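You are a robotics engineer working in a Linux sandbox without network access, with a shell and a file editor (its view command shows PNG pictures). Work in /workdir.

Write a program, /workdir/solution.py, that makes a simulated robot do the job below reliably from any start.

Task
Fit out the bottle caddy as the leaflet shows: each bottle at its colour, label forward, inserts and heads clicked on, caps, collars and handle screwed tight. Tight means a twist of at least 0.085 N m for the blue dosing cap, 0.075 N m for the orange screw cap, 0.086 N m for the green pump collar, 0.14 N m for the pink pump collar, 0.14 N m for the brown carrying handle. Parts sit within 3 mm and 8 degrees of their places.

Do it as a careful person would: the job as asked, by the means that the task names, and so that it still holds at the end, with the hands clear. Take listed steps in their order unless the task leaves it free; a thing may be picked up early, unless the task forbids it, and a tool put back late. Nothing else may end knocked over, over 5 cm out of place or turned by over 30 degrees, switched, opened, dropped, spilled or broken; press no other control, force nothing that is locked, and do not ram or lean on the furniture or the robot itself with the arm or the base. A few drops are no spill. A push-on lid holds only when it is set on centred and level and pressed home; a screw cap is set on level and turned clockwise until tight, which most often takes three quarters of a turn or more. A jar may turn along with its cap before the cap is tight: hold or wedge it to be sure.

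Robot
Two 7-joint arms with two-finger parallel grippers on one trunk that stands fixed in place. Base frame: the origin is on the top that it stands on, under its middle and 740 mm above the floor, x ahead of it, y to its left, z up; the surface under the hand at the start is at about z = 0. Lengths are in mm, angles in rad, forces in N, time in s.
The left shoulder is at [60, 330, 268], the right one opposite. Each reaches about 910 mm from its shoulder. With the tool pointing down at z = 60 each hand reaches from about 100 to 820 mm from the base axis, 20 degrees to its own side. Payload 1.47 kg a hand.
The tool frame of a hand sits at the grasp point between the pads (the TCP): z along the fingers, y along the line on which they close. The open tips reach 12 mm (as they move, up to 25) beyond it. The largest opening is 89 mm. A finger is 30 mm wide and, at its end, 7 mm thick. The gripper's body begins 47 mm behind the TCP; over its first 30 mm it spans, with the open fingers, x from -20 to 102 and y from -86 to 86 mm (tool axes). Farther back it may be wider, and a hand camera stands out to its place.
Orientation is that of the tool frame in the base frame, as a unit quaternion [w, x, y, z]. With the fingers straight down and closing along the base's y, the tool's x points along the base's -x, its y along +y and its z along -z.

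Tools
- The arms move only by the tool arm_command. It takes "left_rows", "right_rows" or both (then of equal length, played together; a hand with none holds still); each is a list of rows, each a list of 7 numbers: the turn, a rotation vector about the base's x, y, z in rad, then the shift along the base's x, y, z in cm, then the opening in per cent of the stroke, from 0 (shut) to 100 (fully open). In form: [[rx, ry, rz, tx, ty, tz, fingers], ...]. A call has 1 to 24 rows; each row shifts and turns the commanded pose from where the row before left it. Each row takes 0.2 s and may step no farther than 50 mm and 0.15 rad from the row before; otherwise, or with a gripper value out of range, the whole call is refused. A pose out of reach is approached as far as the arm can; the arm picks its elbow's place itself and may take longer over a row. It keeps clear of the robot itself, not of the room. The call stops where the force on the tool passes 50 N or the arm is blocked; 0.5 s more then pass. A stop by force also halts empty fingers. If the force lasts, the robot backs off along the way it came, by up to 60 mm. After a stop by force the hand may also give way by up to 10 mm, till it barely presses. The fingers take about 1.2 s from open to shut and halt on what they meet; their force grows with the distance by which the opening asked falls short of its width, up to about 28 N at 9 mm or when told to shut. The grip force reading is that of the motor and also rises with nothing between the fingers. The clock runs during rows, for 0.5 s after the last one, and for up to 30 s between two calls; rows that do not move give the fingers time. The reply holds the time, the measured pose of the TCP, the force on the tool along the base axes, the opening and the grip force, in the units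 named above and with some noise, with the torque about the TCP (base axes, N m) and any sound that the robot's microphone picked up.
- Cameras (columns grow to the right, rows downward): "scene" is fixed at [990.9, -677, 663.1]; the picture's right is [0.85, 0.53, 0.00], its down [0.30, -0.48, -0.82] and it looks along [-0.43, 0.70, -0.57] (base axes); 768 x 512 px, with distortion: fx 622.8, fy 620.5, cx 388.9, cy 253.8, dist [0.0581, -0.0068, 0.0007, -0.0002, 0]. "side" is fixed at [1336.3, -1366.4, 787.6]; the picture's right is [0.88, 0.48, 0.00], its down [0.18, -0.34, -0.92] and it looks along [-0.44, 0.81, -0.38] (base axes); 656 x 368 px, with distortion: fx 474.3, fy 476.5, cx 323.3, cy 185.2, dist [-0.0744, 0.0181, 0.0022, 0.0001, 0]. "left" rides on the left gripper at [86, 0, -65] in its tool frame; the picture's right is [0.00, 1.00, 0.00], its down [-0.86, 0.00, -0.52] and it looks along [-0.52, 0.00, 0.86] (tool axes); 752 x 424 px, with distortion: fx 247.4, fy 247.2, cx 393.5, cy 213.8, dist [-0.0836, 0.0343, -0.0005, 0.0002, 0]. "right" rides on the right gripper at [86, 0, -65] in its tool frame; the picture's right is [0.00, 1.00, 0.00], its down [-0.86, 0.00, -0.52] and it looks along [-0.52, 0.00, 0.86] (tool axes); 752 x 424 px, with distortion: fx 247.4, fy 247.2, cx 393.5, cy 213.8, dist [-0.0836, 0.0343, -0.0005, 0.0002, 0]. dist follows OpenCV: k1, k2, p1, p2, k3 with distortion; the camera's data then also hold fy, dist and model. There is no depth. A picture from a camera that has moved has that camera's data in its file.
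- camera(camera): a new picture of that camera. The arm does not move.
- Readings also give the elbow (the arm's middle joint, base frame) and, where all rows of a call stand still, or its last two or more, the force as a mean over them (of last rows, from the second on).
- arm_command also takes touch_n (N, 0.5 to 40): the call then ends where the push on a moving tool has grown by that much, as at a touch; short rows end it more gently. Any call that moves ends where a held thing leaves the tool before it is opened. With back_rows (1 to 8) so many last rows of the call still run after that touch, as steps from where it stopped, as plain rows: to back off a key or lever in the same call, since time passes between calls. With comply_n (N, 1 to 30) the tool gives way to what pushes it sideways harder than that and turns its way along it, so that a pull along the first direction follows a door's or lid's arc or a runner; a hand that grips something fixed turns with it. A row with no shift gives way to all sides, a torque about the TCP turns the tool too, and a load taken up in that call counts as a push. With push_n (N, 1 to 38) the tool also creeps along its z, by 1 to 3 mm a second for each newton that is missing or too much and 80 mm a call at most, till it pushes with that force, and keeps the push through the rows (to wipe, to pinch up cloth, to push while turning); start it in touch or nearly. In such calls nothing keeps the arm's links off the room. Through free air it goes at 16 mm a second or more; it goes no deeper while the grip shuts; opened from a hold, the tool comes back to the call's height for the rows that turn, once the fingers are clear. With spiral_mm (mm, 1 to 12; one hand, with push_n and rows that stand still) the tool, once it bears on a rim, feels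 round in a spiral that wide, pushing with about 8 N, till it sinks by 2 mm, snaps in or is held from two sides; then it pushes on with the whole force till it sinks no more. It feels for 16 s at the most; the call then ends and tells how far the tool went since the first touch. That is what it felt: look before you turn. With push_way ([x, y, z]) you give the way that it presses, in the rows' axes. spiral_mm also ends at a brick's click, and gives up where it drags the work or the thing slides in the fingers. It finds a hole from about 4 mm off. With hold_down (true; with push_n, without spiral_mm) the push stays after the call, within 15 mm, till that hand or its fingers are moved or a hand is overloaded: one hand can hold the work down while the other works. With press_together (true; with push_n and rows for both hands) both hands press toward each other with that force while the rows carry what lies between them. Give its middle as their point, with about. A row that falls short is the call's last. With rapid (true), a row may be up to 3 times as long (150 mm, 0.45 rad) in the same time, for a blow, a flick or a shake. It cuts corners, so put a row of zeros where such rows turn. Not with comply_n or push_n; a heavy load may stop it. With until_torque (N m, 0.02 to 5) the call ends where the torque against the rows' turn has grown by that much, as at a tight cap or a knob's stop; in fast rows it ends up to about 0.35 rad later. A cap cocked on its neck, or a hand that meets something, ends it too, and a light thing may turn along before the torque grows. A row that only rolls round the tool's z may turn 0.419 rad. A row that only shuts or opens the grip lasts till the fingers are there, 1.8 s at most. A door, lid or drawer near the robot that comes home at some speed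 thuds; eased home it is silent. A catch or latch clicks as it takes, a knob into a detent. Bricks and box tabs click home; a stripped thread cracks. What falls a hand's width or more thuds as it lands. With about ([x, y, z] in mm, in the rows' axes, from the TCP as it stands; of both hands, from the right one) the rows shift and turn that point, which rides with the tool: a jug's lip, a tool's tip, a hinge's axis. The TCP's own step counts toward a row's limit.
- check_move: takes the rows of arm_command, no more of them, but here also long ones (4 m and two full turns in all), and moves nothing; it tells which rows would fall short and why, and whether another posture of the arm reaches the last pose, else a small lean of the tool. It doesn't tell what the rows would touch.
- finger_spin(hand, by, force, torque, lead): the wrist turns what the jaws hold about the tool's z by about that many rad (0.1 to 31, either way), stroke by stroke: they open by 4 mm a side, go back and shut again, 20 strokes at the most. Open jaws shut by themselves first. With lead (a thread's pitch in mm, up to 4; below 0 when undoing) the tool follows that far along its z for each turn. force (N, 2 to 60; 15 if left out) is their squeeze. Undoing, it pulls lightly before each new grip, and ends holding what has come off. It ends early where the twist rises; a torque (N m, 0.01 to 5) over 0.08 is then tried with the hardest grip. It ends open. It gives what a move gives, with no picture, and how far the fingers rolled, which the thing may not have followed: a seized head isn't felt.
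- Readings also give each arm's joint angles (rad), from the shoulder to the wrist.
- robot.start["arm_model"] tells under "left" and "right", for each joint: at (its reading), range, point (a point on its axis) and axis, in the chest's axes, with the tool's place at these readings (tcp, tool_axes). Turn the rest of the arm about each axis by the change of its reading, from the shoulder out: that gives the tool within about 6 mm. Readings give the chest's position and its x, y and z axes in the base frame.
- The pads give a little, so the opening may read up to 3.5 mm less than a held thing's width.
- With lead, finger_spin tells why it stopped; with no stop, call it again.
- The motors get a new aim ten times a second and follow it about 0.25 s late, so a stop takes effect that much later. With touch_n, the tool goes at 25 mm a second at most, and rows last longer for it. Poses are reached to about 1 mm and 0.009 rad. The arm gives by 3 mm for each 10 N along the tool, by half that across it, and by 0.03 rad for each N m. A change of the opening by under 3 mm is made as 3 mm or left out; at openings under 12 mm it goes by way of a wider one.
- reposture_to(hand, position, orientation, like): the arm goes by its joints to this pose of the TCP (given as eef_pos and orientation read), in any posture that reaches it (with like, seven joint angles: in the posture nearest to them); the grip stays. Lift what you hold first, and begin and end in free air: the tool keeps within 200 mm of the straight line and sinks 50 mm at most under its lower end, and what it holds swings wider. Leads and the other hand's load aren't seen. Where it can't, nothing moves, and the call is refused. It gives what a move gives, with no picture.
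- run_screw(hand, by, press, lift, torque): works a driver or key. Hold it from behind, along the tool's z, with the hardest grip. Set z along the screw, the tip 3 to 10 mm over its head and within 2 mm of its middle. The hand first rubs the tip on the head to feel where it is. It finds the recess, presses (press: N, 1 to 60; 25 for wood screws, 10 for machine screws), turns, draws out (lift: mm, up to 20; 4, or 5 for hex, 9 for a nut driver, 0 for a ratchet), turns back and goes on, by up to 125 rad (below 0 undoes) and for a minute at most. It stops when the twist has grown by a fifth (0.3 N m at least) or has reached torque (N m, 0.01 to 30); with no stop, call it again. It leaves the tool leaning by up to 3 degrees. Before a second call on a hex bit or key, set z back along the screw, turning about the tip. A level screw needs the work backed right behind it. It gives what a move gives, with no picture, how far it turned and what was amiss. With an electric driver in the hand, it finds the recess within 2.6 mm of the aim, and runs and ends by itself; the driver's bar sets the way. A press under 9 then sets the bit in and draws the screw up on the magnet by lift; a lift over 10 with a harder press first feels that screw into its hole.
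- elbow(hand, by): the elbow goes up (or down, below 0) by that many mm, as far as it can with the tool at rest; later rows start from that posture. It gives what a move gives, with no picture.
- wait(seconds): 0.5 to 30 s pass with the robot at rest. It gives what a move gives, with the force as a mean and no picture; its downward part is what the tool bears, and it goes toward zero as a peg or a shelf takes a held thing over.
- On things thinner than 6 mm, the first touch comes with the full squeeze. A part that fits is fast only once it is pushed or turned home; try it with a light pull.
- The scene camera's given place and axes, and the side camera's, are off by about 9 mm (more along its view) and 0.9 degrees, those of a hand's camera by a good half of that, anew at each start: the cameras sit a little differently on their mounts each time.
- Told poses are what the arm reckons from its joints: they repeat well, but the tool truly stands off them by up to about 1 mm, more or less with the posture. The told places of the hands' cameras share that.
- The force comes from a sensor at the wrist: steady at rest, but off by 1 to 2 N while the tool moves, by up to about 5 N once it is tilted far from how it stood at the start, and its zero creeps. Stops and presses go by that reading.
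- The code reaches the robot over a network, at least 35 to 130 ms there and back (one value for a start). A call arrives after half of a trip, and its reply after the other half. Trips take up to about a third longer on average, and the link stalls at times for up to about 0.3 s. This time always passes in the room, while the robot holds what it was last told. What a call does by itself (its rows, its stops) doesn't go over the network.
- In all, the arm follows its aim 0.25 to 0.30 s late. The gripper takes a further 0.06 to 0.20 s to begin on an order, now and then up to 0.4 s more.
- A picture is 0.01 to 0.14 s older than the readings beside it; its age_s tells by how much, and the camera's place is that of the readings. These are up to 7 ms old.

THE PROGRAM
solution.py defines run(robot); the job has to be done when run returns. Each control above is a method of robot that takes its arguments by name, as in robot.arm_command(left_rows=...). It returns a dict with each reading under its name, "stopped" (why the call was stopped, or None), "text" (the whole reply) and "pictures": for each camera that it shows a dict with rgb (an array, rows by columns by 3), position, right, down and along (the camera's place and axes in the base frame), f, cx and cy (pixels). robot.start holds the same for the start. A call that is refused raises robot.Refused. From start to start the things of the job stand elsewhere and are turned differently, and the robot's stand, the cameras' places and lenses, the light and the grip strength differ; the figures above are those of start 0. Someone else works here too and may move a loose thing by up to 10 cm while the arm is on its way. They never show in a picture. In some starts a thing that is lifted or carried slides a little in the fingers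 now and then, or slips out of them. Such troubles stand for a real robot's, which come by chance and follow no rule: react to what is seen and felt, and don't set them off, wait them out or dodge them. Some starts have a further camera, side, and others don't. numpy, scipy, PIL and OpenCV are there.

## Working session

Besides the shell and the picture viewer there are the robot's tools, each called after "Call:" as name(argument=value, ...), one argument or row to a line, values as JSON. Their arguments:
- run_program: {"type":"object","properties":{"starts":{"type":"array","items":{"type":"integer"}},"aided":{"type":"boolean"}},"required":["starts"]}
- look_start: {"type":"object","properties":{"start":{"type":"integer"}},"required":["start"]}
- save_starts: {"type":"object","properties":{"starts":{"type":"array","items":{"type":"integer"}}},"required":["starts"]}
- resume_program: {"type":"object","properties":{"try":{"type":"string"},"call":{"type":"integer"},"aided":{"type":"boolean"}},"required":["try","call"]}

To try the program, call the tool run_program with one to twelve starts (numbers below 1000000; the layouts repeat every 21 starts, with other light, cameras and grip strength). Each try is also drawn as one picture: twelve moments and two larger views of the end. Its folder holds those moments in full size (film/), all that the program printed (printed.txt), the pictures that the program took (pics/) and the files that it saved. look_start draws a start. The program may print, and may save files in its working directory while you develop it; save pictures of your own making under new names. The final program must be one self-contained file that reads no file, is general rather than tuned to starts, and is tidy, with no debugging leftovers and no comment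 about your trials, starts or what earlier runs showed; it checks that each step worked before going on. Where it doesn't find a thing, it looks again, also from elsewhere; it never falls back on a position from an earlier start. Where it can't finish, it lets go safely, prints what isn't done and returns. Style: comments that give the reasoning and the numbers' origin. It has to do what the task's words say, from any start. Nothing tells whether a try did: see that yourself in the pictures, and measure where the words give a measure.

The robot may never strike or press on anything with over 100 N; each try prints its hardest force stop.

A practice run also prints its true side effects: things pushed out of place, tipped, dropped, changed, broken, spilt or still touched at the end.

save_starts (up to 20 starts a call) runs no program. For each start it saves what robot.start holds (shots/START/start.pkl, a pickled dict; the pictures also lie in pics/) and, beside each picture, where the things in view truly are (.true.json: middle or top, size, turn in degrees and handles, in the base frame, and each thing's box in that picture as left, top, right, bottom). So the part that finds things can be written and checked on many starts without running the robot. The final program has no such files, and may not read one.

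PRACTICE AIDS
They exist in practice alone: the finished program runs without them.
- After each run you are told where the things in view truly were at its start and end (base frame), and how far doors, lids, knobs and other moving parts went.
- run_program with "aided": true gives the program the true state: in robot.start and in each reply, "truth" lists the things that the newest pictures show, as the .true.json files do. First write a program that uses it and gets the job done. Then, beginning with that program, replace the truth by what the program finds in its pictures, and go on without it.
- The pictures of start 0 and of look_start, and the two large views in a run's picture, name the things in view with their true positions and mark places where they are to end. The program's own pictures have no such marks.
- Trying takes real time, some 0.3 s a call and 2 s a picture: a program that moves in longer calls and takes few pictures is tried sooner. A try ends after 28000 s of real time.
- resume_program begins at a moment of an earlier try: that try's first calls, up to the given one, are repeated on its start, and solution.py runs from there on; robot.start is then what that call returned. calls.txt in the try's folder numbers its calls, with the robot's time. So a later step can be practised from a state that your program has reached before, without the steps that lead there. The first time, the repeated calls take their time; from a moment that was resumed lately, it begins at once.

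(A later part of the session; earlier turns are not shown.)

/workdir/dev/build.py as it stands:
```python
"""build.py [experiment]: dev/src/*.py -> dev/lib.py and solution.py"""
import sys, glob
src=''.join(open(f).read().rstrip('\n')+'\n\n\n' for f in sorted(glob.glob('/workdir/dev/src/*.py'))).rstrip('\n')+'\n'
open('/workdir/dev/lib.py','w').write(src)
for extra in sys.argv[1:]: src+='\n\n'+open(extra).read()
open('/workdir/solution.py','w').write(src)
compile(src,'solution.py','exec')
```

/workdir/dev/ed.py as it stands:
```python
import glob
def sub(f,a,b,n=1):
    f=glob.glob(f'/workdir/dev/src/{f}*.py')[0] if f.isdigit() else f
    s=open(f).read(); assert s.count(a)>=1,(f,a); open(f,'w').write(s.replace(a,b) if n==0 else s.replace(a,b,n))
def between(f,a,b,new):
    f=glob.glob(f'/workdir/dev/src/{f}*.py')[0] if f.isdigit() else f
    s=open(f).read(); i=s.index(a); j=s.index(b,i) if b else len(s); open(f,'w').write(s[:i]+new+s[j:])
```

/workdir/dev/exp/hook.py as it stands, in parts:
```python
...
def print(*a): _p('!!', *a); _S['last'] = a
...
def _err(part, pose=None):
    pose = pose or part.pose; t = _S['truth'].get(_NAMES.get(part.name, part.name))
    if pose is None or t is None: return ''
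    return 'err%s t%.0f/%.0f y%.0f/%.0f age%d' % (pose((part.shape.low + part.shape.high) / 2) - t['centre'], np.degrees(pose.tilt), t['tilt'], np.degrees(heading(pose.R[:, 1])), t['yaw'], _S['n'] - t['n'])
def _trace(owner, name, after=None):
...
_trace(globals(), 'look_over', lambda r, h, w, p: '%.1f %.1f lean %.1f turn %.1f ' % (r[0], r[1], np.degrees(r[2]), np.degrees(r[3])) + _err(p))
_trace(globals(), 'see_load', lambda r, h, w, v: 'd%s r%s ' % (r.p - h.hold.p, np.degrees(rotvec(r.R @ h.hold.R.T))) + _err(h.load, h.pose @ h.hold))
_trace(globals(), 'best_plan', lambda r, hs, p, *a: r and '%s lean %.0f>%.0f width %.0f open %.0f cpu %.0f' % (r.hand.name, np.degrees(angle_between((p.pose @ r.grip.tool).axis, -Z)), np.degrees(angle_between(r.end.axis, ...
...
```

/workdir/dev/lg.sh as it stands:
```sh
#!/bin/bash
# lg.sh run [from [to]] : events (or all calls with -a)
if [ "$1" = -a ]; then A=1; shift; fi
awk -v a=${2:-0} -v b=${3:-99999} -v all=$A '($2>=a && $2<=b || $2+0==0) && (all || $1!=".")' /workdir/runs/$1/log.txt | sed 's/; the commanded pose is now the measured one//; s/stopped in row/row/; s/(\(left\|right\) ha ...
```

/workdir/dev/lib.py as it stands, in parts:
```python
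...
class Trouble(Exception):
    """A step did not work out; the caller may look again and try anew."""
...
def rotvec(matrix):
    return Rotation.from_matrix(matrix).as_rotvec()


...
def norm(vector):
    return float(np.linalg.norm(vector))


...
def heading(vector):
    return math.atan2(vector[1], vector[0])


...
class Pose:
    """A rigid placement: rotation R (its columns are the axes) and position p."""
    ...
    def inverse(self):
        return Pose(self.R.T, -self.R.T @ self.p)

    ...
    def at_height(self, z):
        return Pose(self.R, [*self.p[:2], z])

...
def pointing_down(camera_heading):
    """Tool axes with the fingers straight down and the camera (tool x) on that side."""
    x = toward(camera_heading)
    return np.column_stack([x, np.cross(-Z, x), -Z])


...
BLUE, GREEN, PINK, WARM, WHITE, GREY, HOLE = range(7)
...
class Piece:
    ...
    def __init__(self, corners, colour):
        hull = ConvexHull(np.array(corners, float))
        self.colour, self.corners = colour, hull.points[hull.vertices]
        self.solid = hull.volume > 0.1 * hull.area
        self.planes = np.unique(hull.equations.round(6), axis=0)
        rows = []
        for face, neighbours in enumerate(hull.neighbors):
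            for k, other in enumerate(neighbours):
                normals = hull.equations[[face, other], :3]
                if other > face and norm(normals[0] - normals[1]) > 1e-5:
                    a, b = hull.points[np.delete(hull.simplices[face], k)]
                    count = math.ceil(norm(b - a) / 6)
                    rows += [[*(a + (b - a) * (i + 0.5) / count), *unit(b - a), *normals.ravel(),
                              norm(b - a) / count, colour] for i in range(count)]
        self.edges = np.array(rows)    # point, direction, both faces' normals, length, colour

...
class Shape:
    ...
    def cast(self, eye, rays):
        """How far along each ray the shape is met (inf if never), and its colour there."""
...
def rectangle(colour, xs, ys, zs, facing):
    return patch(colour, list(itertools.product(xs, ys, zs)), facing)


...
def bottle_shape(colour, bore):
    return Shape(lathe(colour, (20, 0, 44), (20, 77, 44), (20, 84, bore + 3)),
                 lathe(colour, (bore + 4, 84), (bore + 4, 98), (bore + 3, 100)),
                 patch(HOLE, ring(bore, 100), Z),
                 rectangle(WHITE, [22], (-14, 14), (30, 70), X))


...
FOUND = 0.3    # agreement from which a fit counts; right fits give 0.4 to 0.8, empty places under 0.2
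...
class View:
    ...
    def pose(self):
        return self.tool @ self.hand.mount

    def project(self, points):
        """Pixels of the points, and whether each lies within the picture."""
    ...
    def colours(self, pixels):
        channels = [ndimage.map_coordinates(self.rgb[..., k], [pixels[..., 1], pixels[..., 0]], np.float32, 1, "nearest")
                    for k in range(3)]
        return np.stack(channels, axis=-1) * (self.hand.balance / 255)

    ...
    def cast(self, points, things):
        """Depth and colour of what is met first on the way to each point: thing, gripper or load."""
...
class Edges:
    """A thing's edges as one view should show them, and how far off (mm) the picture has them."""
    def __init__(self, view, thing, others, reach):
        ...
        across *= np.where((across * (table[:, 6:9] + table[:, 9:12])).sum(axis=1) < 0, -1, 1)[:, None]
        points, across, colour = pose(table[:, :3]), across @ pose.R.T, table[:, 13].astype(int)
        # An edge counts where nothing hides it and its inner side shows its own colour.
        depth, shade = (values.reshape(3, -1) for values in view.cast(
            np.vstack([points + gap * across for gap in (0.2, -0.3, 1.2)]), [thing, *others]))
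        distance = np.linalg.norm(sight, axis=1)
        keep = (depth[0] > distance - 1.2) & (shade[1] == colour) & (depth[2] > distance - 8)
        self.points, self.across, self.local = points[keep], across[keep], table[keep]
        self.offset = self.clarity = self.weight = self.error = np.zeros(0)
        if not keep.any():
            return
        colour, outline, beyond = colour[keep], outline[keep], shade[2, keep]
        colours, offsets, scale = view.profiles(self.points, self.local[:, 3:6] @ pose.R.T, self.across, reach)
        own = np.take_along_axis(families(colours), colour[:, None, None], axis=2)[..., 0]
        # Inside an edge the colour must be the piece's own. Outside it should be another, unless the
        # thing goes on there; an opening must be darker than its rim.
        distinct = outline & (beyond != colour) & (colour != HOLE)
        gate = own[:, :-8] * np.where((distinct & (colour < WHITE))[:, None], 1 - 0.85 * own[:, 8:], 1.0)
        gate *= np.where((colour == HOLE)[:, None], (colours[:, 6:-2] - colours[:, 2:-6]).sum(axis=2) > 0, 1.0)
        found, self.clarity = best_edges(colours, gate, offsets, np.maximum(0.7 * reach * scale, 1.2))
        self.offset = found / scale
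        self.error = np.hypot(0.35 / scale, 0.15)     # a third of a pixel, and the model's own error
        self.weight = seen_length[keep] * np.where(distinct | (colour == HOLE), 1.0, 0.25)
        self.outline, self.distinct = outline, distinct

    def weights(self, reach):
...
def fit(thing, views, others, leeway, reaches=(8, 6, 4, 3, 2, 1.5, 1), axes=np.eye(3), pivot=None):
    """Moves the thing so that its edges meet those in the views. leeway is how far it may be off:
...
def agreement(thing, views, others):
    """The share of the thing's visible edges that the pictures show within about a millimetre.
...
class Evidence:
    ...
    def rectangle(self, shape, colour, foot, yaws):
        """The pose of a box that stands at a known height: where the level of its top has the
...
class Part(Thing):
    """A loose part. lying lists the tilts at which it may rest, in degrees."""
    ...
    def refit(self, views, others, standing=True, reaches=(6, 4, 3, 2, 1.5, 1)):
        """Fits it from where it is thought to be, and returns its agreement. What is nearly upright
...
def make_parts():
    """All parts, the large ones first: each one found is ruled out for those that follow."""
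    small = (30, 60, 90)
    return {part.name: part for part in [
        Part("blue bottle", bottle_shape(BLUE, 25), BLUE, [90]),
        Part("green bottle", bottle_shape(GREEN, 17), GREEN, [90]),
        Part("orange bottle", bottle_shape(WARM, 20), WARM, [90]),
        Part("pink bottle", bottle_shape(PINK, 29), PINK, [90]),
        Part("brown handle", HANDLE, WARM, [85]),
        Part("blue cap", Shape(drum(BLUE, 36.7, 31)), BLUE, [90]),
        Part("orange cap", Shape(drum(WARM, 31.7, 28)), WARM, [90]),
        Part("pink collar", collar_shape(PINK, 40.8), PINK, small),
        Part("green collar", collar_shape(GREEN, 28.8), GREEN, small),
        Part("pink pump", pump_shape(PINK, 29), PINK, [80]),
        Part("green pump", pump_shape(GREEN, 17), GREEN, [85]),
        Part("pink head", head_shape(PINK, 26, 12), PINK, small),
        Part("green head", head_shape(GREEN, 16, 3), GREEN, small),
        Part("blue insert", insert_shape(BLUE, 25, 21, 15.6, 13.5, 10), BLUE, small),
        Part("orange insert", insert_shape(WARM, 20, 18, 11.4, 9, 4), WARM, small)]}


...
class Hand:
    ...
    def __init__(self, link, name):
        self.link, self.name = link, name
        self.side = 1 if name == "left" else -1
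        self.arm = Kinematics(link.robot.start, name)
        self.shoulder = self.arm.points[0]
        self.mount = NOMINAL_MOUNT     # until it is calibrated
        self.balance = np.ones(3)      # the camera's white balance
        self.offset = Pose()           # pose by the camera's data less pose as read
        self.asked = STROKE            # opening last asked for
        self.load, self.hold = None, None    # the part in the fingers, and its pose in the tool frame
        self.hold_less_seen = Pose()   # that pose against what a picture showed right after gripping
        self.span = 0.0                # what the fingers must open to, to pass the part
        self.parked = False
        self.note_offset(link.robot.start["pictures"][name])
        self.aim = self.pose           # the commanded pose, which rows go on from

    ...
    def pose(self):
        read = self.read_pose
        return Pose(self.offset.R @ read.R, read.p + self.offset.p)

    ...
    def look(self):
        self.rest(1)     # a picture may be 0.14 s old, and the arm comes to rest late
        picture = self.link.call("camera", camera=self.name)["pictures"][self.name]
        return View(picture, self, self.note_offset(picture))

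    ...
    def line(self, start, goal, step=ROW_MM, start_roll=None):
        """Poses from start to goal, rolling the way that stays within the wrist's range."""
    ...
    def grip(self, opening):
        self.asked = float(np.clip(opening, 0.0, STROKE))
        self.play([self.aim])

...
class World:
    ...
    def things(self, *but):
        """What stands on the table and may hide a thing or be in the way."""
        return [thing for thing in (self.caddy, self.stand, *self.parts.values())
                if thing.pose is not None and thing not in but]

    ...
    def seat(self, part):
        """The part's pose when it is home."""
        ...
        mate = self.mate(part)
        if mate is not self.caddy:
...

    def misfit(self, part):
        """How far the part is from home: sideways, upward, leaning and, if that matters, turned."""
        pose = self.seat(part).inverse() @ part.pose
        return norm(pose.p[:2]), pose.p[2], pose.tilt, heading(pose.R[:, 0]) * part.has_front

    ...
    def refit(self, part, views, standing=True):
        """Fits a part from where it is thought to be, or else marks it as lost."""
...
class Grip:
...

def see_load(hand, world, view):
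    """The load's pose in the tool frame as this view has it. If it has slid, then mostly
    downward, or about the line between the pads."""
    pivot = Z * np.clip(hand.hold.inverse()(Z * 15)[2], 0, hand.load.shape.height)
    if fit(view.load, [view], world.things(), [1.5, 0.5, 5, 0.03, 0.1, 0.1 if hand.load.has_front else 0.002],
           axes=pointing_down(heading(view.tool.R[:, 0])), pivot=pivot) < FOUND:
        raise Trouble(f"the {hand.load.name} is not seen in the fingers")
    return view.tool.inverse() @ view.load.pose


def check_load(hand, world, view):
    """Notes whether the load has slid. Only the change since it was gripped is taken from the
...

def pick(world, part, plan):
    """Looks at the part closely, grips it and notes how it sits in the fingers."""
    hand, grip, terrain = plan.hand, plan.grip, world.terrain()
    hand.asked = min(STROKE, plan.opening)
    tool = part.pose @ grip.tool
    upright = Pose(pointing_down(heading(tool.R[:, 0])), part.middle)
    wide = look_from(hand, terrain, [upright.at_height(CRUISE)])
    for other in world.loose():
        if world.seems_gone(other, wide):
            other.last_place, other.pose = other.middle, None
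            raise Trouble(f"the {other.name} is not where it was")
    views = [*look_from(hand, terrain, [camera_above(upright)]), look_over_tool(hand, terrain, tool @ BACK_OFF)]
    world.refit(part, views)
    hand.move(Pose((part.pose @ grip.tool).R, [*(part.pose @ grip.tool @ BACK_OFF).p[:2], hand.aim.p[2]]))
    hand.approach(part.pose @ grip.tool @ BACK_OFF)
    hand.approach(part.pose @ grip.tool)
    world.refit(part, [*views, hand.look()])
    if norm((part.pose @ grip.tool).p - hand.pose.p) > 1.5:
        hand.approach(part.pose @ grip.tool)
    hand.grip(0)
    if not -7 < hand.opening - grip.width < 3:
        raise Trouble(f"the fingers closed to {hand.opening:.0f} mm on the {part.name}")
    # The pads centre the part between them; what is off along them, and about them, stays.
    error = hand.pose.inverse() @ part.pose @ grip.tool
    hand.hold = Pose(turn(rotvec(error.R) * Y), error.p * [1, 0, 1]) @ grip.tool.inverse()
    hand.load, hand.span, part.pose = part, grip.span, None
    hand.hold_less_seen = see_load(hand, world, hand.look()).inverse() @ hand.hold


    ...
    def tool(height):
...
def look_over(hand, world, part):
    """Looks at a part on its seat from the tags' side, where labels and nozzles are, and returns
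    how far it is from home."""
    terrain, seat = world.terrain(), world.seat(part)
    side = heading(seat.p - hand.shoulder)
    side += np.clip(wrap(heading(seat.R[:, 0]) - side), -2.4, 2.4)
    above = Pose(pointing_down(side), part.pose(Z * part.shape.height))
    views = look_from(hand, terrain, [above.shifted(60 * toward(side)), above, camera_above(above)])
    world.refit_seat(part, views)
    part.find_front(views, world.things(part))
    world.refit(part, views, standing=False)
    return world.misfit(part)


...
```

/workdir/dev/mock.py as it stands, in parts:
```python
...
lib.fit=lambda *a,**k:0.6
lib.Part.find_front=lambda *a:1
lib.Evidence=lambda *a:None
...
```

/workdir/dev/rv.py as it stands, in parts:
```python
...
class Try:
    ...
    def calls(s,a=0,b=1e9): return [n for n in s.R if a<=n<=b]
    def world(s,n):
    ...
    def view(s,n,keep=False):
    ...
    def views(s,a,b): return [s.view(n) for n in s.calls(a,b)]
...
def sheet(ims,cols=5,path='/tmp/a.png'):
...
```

View /tmp/a.png

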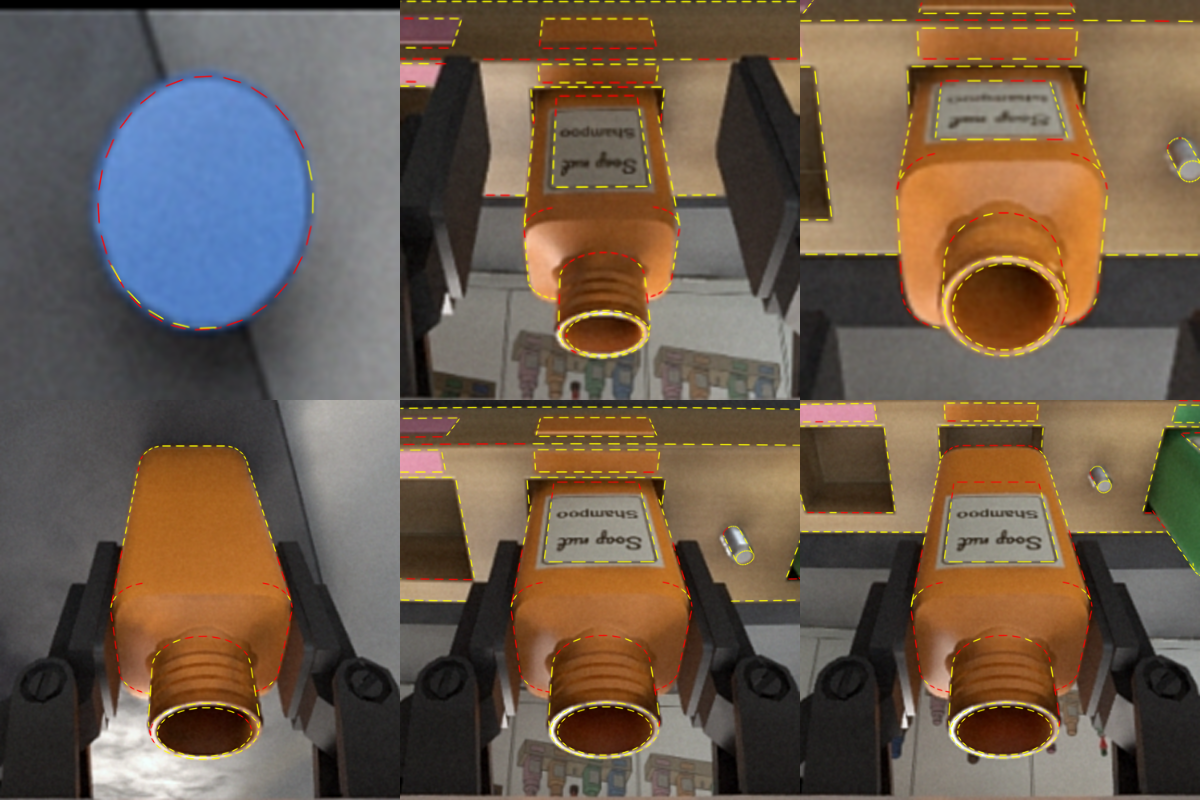

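```bash
cd /workdir/dev; cat > a_.py <<'EOF'
from rv import *
ims=[]
def face(v,b):
    g=np.indices((1,260,450)).reshape(3,-1).T*0.2+[22,-26,5]
    im=v.colours(v.project(b.pose(g))[0]).reshape(260,450,3).transpose(1,0,2)[::-1]
    im=np.ascontiguousarray(np.clip(im*330,0,255).astype(np.uint8)[...,::-1])
    for y in(-20,-15,15,20): cv2.line(im,(int((y+26)*5),0),(int((y+26)*5),12),(0,0,255),1); cv2.line(im,(int((y+26)*5),200),(int((y+26)*5),220),(0,0,255),1)
    for z in range(10,95,10): cv2.line(im,(0,449-(z-5)*5),(30,449-(z-5)*5),(0,0,255),1); cv2.putText(im,str(z),(0,447-(z-5)*5),0,.35,(0,255,255))
    return im
T=Try('024_start6')
for name,n in(('blue bottle',114),('green bottle',160),('orange bottle',226)):
    w=T.world(n); V=T.views(n-12,n); b=w.parts[name]; b.pose=w.seat(b); fit(b,V,w.things(b),[2,2,.01,1e-4,1e-4,.1],(3,2,1.5,1)); ims.append(face(V[0],b))
w=T.world(84); 
for name in('blue bottle','pink bottle'):
    b=w.parts[name]; V=T.views(0,200 if name[0]=='p' else 70); b.pose=b.pose.at_height(8)
    v=max((v for v in V if v.project(b.pose(b.shape.corners))[1].all() and (v.cast(b.pose(b.shape.pieces[-1].corners*[1,.8,1]),w.things())[1]==WHITE).mean()>.1),key=lambda v:(v.pose.p-b.middle)@b.pose.R[:,0]/norm(v.pose.p-b.middle)**2); ims.append(face(v,b))
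sheet(ims,5)
EOF
python a_.py
```

```text
Traceback (most recent call last):
  File "/workdir/dev/a_.py", line 13, in <module>
    w=T.world(84);
  File "/workdir/dev/rv.py", line 13, in world
    r=s.R[n]; w=World()
      ~~~^^^
KeyError: 84
```

```bash
cd /workdir/dev; sed -i 's/w=T.world(84)/w=T.world(T.calls(64,90)[0])/' a_.py; python a_.py
```

```text
(no output)
```

View /tmp/a.png

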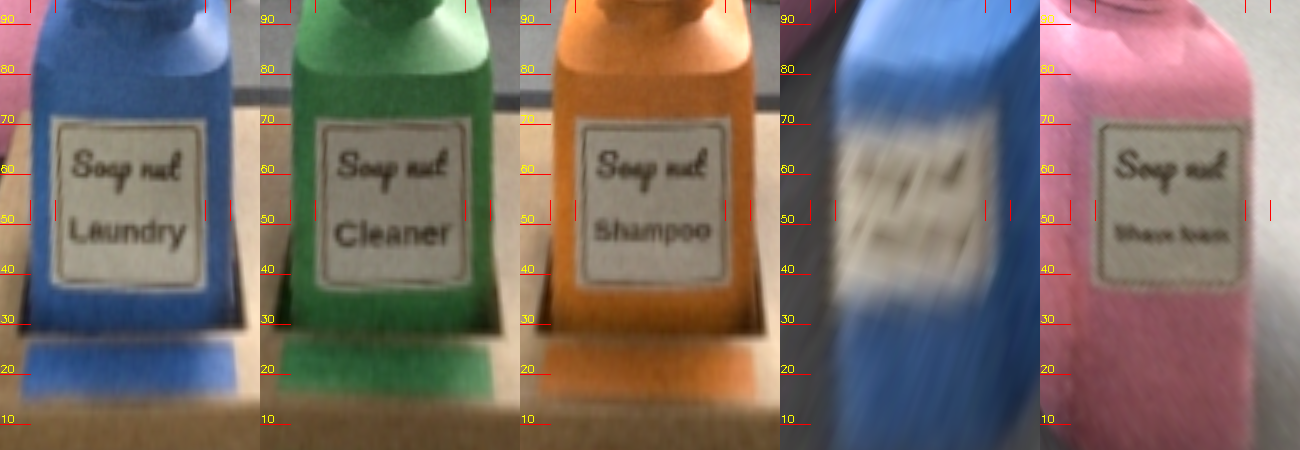

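```bash
cd /workdir/dev
python - <<'EOF'
from ed import *
sub('10','rectangle(WHITE, [22], (-14, 14), (30, 70), X)','rectangle(WHITE, [22.1], (-15.5, 15.5), (36.5, 70.5), X)')
sub('10','(20, 77, 44)','(20, 78.5, 44)')
sub('10','norm(b - a) / count, colour] for i in range(count)]','norm(b - a) / count, colour, 0] for i in range(count)]')
sub('10',"# point, direction, both faces' normals, length, colour","# point, direction, both faces' normals, length, colour, known offset")
sub('20','''        self.offset = self.clarity = self.weight''','''        self.points += self.across * self.local[:, 14:]
        self.offset = self.clarity = self.weight''')
sub('20','''        self.outline, self.distinct = outline, distinct
''','')
between('50','def see_load(','def pick(','''def check_load(hand, world, view, gain=0.06):
    """Notes whether the load has slid in the fingers: that would be downward, or about the line
    between the pads. A single view is unsure of distances, so only a fit that gains so much counts."""
    load, part = view.load, hand.load
    load.shape = hand.load_seen
    before = agreement(load, [view], world.things())
    after = fit(load, [view], world.things(), [1.5, 0.5, 5, 0.03, 0.1, 0.1 if part.has_front else 0.002],
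                axes=pointing_down(heading(view.tool.R[:, 0])), pivot=Z * np.clip(hand.hold.inverse()(Z * 15)[2], 0, part.shape.height))
    if max(before, after) < FOUND:
        raise Trouble(f"the {part.name} is not seen in the fingers")
    if after > before + gain:
        hand.hold = view.tool.inverse() @ load.pose
    load.pose = view.tool @ hand.hold


def as_seen(thing, view, others):
    """The thing's shape with just the edges that the view shows, and just where it shows them."""
    edges, shape = Edges(view, thing, others, 1.5), copy.copy(thing.shape)
    shape.edges = np.column_stack([edges.local[:, :14], edges.offset])[(edges.clarity > 0.4) & (np.abs(edges.offset) < 1.5)]
    return shape


''')
sub('50','''    hand.load, hand.span, part.pose = part, grip.span, None
    hand.hold_less_seen = see_load(hand, world, hand.look()).inverse() @ hand.hold
''','''    hand.load, hand.load_seen, hand.span, part.pose = part, part.shape, grip.span, None
    check_load(hand, world, view := hand.look(), 0.2)
    hand.load_seen = as_seen(view.load, view, world.things())
''')
sub('30','''        self.hold_less_seen = Pose()   # that pose against what a picture showed right after gripping
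''','''        self.load_seen = None          # its shape as the camera saw it right after gripping
''')
sub('40','''        return norm(pose.p[:2]), pose.p[2], pose.tilt, heading(pose.R[:, 0]) * part.has_front''',
'''        offset = pose(part.shape.middle) - part.shape.middle
        return norm(offset[:2]), offset[2], pose.tilt, heading(pose.R[:, 0]) * part.has_front''')
sub('50','world.refit(part, views, standing=False)','world.refit(part, views, standing=part.kind == "bottle")')
sub('exp/hook.py',"""_trace(globals(), 'see_load', lambda r, h, w, v: 'd%s r%s ' % (r.p - h.hold.p, np.degrees(rotvec(r.R @ h.hold.R.T))) + _err(h.load, h.pose @ h.hold))""",
"""_fit = fit
def fit(thing, views, others, *a, **k):
    if thing.name != 'load': return _fit(thing, views, others, *a, **k)
    P = thing.pose; b = agreement(thing, views, others); r = _fit(thing, views, others, *a, **k); T = views[0].tool
    _S['load'] = '%.2f>%.2f d%s r%s ' % (b, r, (thing.middle - P(thing.shape.middle)) @ T.R, np.degrees(rotvec(thing.pose.R @ P.R.T)) @ T.R); return r
_trace(globals(), 'check_load', lambda r, h, w, v, *a: _S['load'] + _err(h.load, h.pose @ h.hold))""")
sub('mock.py','lib.Part.find_front=','lib.agreement=lambda *a:0.6\nlib.Part.find_front=')
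EOF
python build.py; cat > a_.py <<'EOF'
from rv import *
for run in('024_start6','024_start2'):
  T=Try(run); prev=None; k=0
  for n in T.calls(0,700):
    v=T.view(n); w=T.world(n); h=v.hand
    if not v.load: prev=None; continue
    if prev is None:
        hold=h.hold; b=agreement(v.load,[v],w.things()); h.load_seen=h.load.shape; check_load(h,w,v,-1); a=agreement(v.load,[v],w.things()); d=h.hold
        v.load.pose=v.tool@hold; prev=as_seen(v.load,v,w.things()); print('pick',end=' ')
    else:
        h.hold=hold; v.load.pose=v.tool@hold; v.load.shape=h.load_seen=prev; b=agreement(v.load,[v],w.things()); check_load(h,w,v,-1); a=agreement(v.load,[v],w.things()); d=h.hold
    k+=1
    if k<22: print(n,'%.2f %.2f'%(b,a),d.p-hold.p,np.degrees(rotvec(d.R@hold.R.T)))
  break
EOF
python a_.py
```

```text
pick 83 0.48 0.57 [-0.86 -0.14 -0.45] [ 0.03 -1.81  2.87]
87 0.83 0.83 [ 0.04 -0.   -0.06] [-0.02 -0.   -0.2 ]
92 0.91 0.90 [ 0.12  0.01 -0.06] [-0.02  0.05 -0.48]
97 0.87 0.88 [ 0.13  0.01 -0.07] [-0.03  0.05 -0.35]
pick 131 0.64 0.69 [-1.06 -0.02  0.27] [ 0.15 -0.61 -0.57]
135 0.91 0.91 [-0.06  0.04  0.3 ] [-0.01  0.11 -0.04]
138 0.86 0.86 [-0.08  0.1   0.28] [-0.05  0.06 -0.12]
143 0.86 0.86 [-0.07  0.16  0.28] [-0.1   0.08 -0.1 ]
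pick 194 0.61 0.71 [-0.59 -0.31 -0.29] [ 0.42 -1.04 -0.47]
199 0.78 0.83 [ 0.19 -0.04 -0.68] [-0.02 -0.37 -0.2 ]
202 0.72 0.74 [-0.02  0.07 -0.79] [-0.1  -0.66 -0.58]
207 0.69 0.72 [ 0.    0.08 -0.83] [-0.09 -0.75 -1.02]
pick 255 0.60 0.71 [-2.24 -0.04 -0.01] [ 0.   -1.67 -0.77]
259 0.96 0.96 [-0.    0.04 -0.05] [-0.02 -0.03  0.03]
262 0.90 0.90 [0.01 0.04 0.03] [-0.03  0.04 -0.06]
267 0.93 0.93 [-0.    0.14 -0.01] [-0.08 -0.   -0.14]
309 0.90 0.90 [-0.07  0.03  0.02] [-0.02 -0.04  0.01]
351 0.90 0.90 [-0.1   0.14  0.  ] [-0.08 -0.09  0.03]
394 0.87 0.87 [-0.25  0.15 -0.03] [-0.1  -0.21  0.03]
434 0.88 0.89 [-0.22  0.05 -0.03] [-0.03 -0.22  0.27]
473 0.80 0.82 [-0.26  0.13 -0.53] [-0.11 -0.55  0.35]
```

```bash
cd /workdir; wc -l dev/src/*.py dev/exp/hook.py
```

```text
   128 dev/src/00_geometry.py
   198 dev/src/10_shapes.py
   189 dev/src/20_vision.py
    94 dev/src/22_search.py
    82 dev/src/24_calibrate.py
   104 dev/src/26_parts.py
   378 dev/src/30_arm.py
   221 dev/src/40_world.py
   179 dev/src/45_plan.py
   270 dev/src/50_skills.py
   192 dev/src/60_task.py
    89 dev/exp/hook.py
  2124 total
```

```bash
cd /workdir; cat dev/src/60_task.py
```

```text
# ---------------------------------------------------------------------------------------------
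# The job
# ---------------------------------------------------------------------------------------------

STEPS = ("bottle", "insert", "cap", "pump", "collar", "head", "handle")     # the leaflet's order
ATTEMPTS = 8
SURVEY_HEIGHT = 230.0


class Job:
    """One arm works at a time; the other waits at its side of the table."""

    def __init__(self, robot):
        link = Link(robot)
        self.hands = [Hand(link, "right"), Hand(link, "left")]
        self.world = World()

    def holder(self):
        return next((hand for hand in self.hands if hand.load is not None), None)

    def held(self):
        return [hand.load for hand in self.hands]

    def parking(self, hand):
        return Pose(pointing_down(0), [410, hand.side * 450, 280])

    def park(self, hand):
        if not hand.parked:
            hand.travel(self.parking(hand), self.world.terrain())
            hand.parked = True

    def use(self, hand):
        for other in self.hands:
            if other is not hand:
                self.park(other)
        return hand

    def nearest_hand(self, point):
        return self.use(min(self.hands, key=lambda hand: norm(point - hand.shoulder) - 150 * (not hand.parked)))

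    def unfold(self):
        """An arm may start in a posture that is unfit for this table, so it is parked by its joints."""
        for hand in self.hands:
            hand.move(hand.aim.at_height(max(hand.aim.p[2], 280)))
            if not hand.can_follow(self.parking(hand)):
                hand.reposture(self.parking(hand), next(hand.postures(self.parking(hand))))
            self.park(hand)

    # Finding

    def survey(self):
        """Pictures of the whole table, from two stations for each hand."""
        views = []
        for hand in self.hands:
            self.use(hand)
            if hand.load is None:
                hand.grip(STROKE)
            for y in (125, 370):
                views += look_round(hand, self.world.terrain(), np.array([490, hand.side * y, SURVEY_HEIGHT]), 40)
        return views

    def review(self, point):
        """Looks round a place where something may have changed, and then everywhere if a part is lost."""
        world = self.world
        centre = np.array([*np.clip(point[:2], [380, -430], [600, 430]), SURVEY_HEIGHT])
        views = look_round(self.nearest_hand(centre), world.terrain(), centre, 40)
        box = np.clip(centre + [[-220, -220, -1e3], [220, 220, 1e3]], *SEARCHED)
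        world.review(views, box, self.held())
        if world.lost(self.held()):
            world.review(views + self.survey(), SEARCHED, self.held())

    def examine(self, part):
        """Looks at a part from four sides, close by, and finds its attitude anew."""
        world, middle = self.world, part.middle
        views = look_round(self.nearest_hand(middle), world.terrain(), middle + 40 * Z, 0)
        box = middle + np.outer([-1, 1], [1, 1, 1]) * (part.shape.radius + 40)
        world.search([part], Evidence(views, *np.maximum(box, SEARCHED[0])), views)
        if part.pose is None:
            raise Trouble(f"the {part.name} is not where it was")

    # Fitting

    def shift(self, part, tilt):
        """Sets the part on a free spot at that tilt, if there is a way to."""
        plan = plan_setting_down(self.hands, self.world, part, tilt)
        if plan is not None:
            pick(self.world, part, plan._replace(hand=self.use(plan.hand)))
            set_down(plan.hand, self.world, plan.end)
        return plan is not None

    def free_up(self, part):
        """Stands the part up, or else moves it or the nearest thing in the way to more room.
        What is upside down is laid on its side first."""
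        def as_it_is(thing):
            return thing.pose.tilt if 0.7 <= thing.pose.tilt < 2.3 else PI / 2 * (thing.pose.tilt > 2)

        tries = [(part, 0.0)] if part.kind != "pump" and part.pose.tilt < 2.3 else []
        gaps = {other: other.distance(part.pose(part.shape.corners)).min() for other in self.world.loose()}
        tries += [(other, as_it_is(other)) for other in sorted(gaps, key=gaps.get)
                  if gaps[other] < 60 and (other.kind != "pump" or other.pose.tilt > 0.7)]
        for other, tilt in tries:
            if self.shift(other, tilt):
                return self.examine(other)
        raise Trouble(f"no way was found to grip the {part.name}")

    def install(self, part):
        """Takes the part from wherever it is, or goes on with it in the hand, until it is home."""
        world, hand, entered = self.world, self.holder(), False
        if hand is None:
            if part.pose is None:
                raise Trouble(f"the {part.name} was not found")
            if part.pose.tilt > 0.14 or part.kind == "head":
                self.examine(part)
            for _ in range(4):
                if plan := plan_fitting(self.hands, world, part):
                    break
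                self.free_up(part)
            else:
                raise Trouble(f"the {part.name} did not come to rest where it can be gripped")
            hand, entered = self.use(plan.hand), world.has_entered(part)
            pick(world, part, plan)
        if not entered:
            place(self.use(hand), world)
        fasten(hand, world)

    def put_aside(self, hand):
        """Sets the load down on a free spot, as it is held."""
        terrain, part = self.world.terrain(), hand.load
        tool = hand.aim.shifted(-flat((hand.aim @ hand.hold)(part.shape.middle)))
        tool = tool.shifted(Z * (BOARD_TOP - tool(hand.cloud())[:, 2].min()))
        ends = on_places(tool, free_places(terrain, part.shape.radius / 2))
        end = best_end(self.use(hand), terrain, ends, hand.span + 10, part.lift)
        if end is None:
            raise Trouble(f"there is no room to set the {part.name} down")
        set_down(hand, self.world, end)

    def release(self):
        """After trouble: notes a lost load, and takes the fingers off what they were working on."""
        for hand in self.hands:
            if hand.load is not None:
                hand.load.last_place = hand.pose(hand.hold.p)
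                if hand.opening < 3:
                    hand.load = None
            if hand.load is None and hand.asked == 0:
                let_go(hand)

    def recover(self, part, attempt):
        self.release()
        hand = self.holder()
        if hand is not None and (hand.load is not part or (attempt % 2 and part.kind != "pump")):
            self.put_aside(hand)
        places = [other.last_place for other in (*self.world.lost(self.held()), part) if other.last_place is not None]
        self.review(places[0] if places else self.world.caddy.pose.p)

    def do(self, part):
        for attempt in range(ATTEMPTS):
            try:
                if attempt:
                    self.recover(part, attempt - 1)
                return self.install(part)
            except Trouble as trouble:
                print(f"{part.name}: {trouble}")
        raise Trouble(f"the {part.name} could not be fitted")

    def work(self):
        world = self.world
        self.unfold()
        world.read_survey(self.survey())
        for kind in STEPS:
            while todo := [part for part in world.parts.values() if part.kind == kind and part not in world.fitted]:
                # What stands upright goes first, which leaves more room for the rest.
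                self.do(min(todo, key=lambda part: PI if part.pose is None else round(part.pose.tilt, 0)))

    def finish(self):
        """Lets go of what is still held and takes the hands out of the way."""
        for action in (self.release, lambda: self.holder() and self.put_aside(self.holder()),
                       *(functools.partial(self.park, hand) for hand in self.hands)):
            try:
                action()
            except Trouble as trouble:
                print(trouble)
        undone = [name for name, part in self.world.parts.items() if part not in self.world.fitted]
        print(f"Not done: {', '.join(undone)}." if undone else "The caddy is fitted out.")


def run(robot):
    job = Job(robot)
    try:
        job.work()
    except Trouble as trouble:
        print(f"Giving up: {trouble}.")
    job.finish()
```

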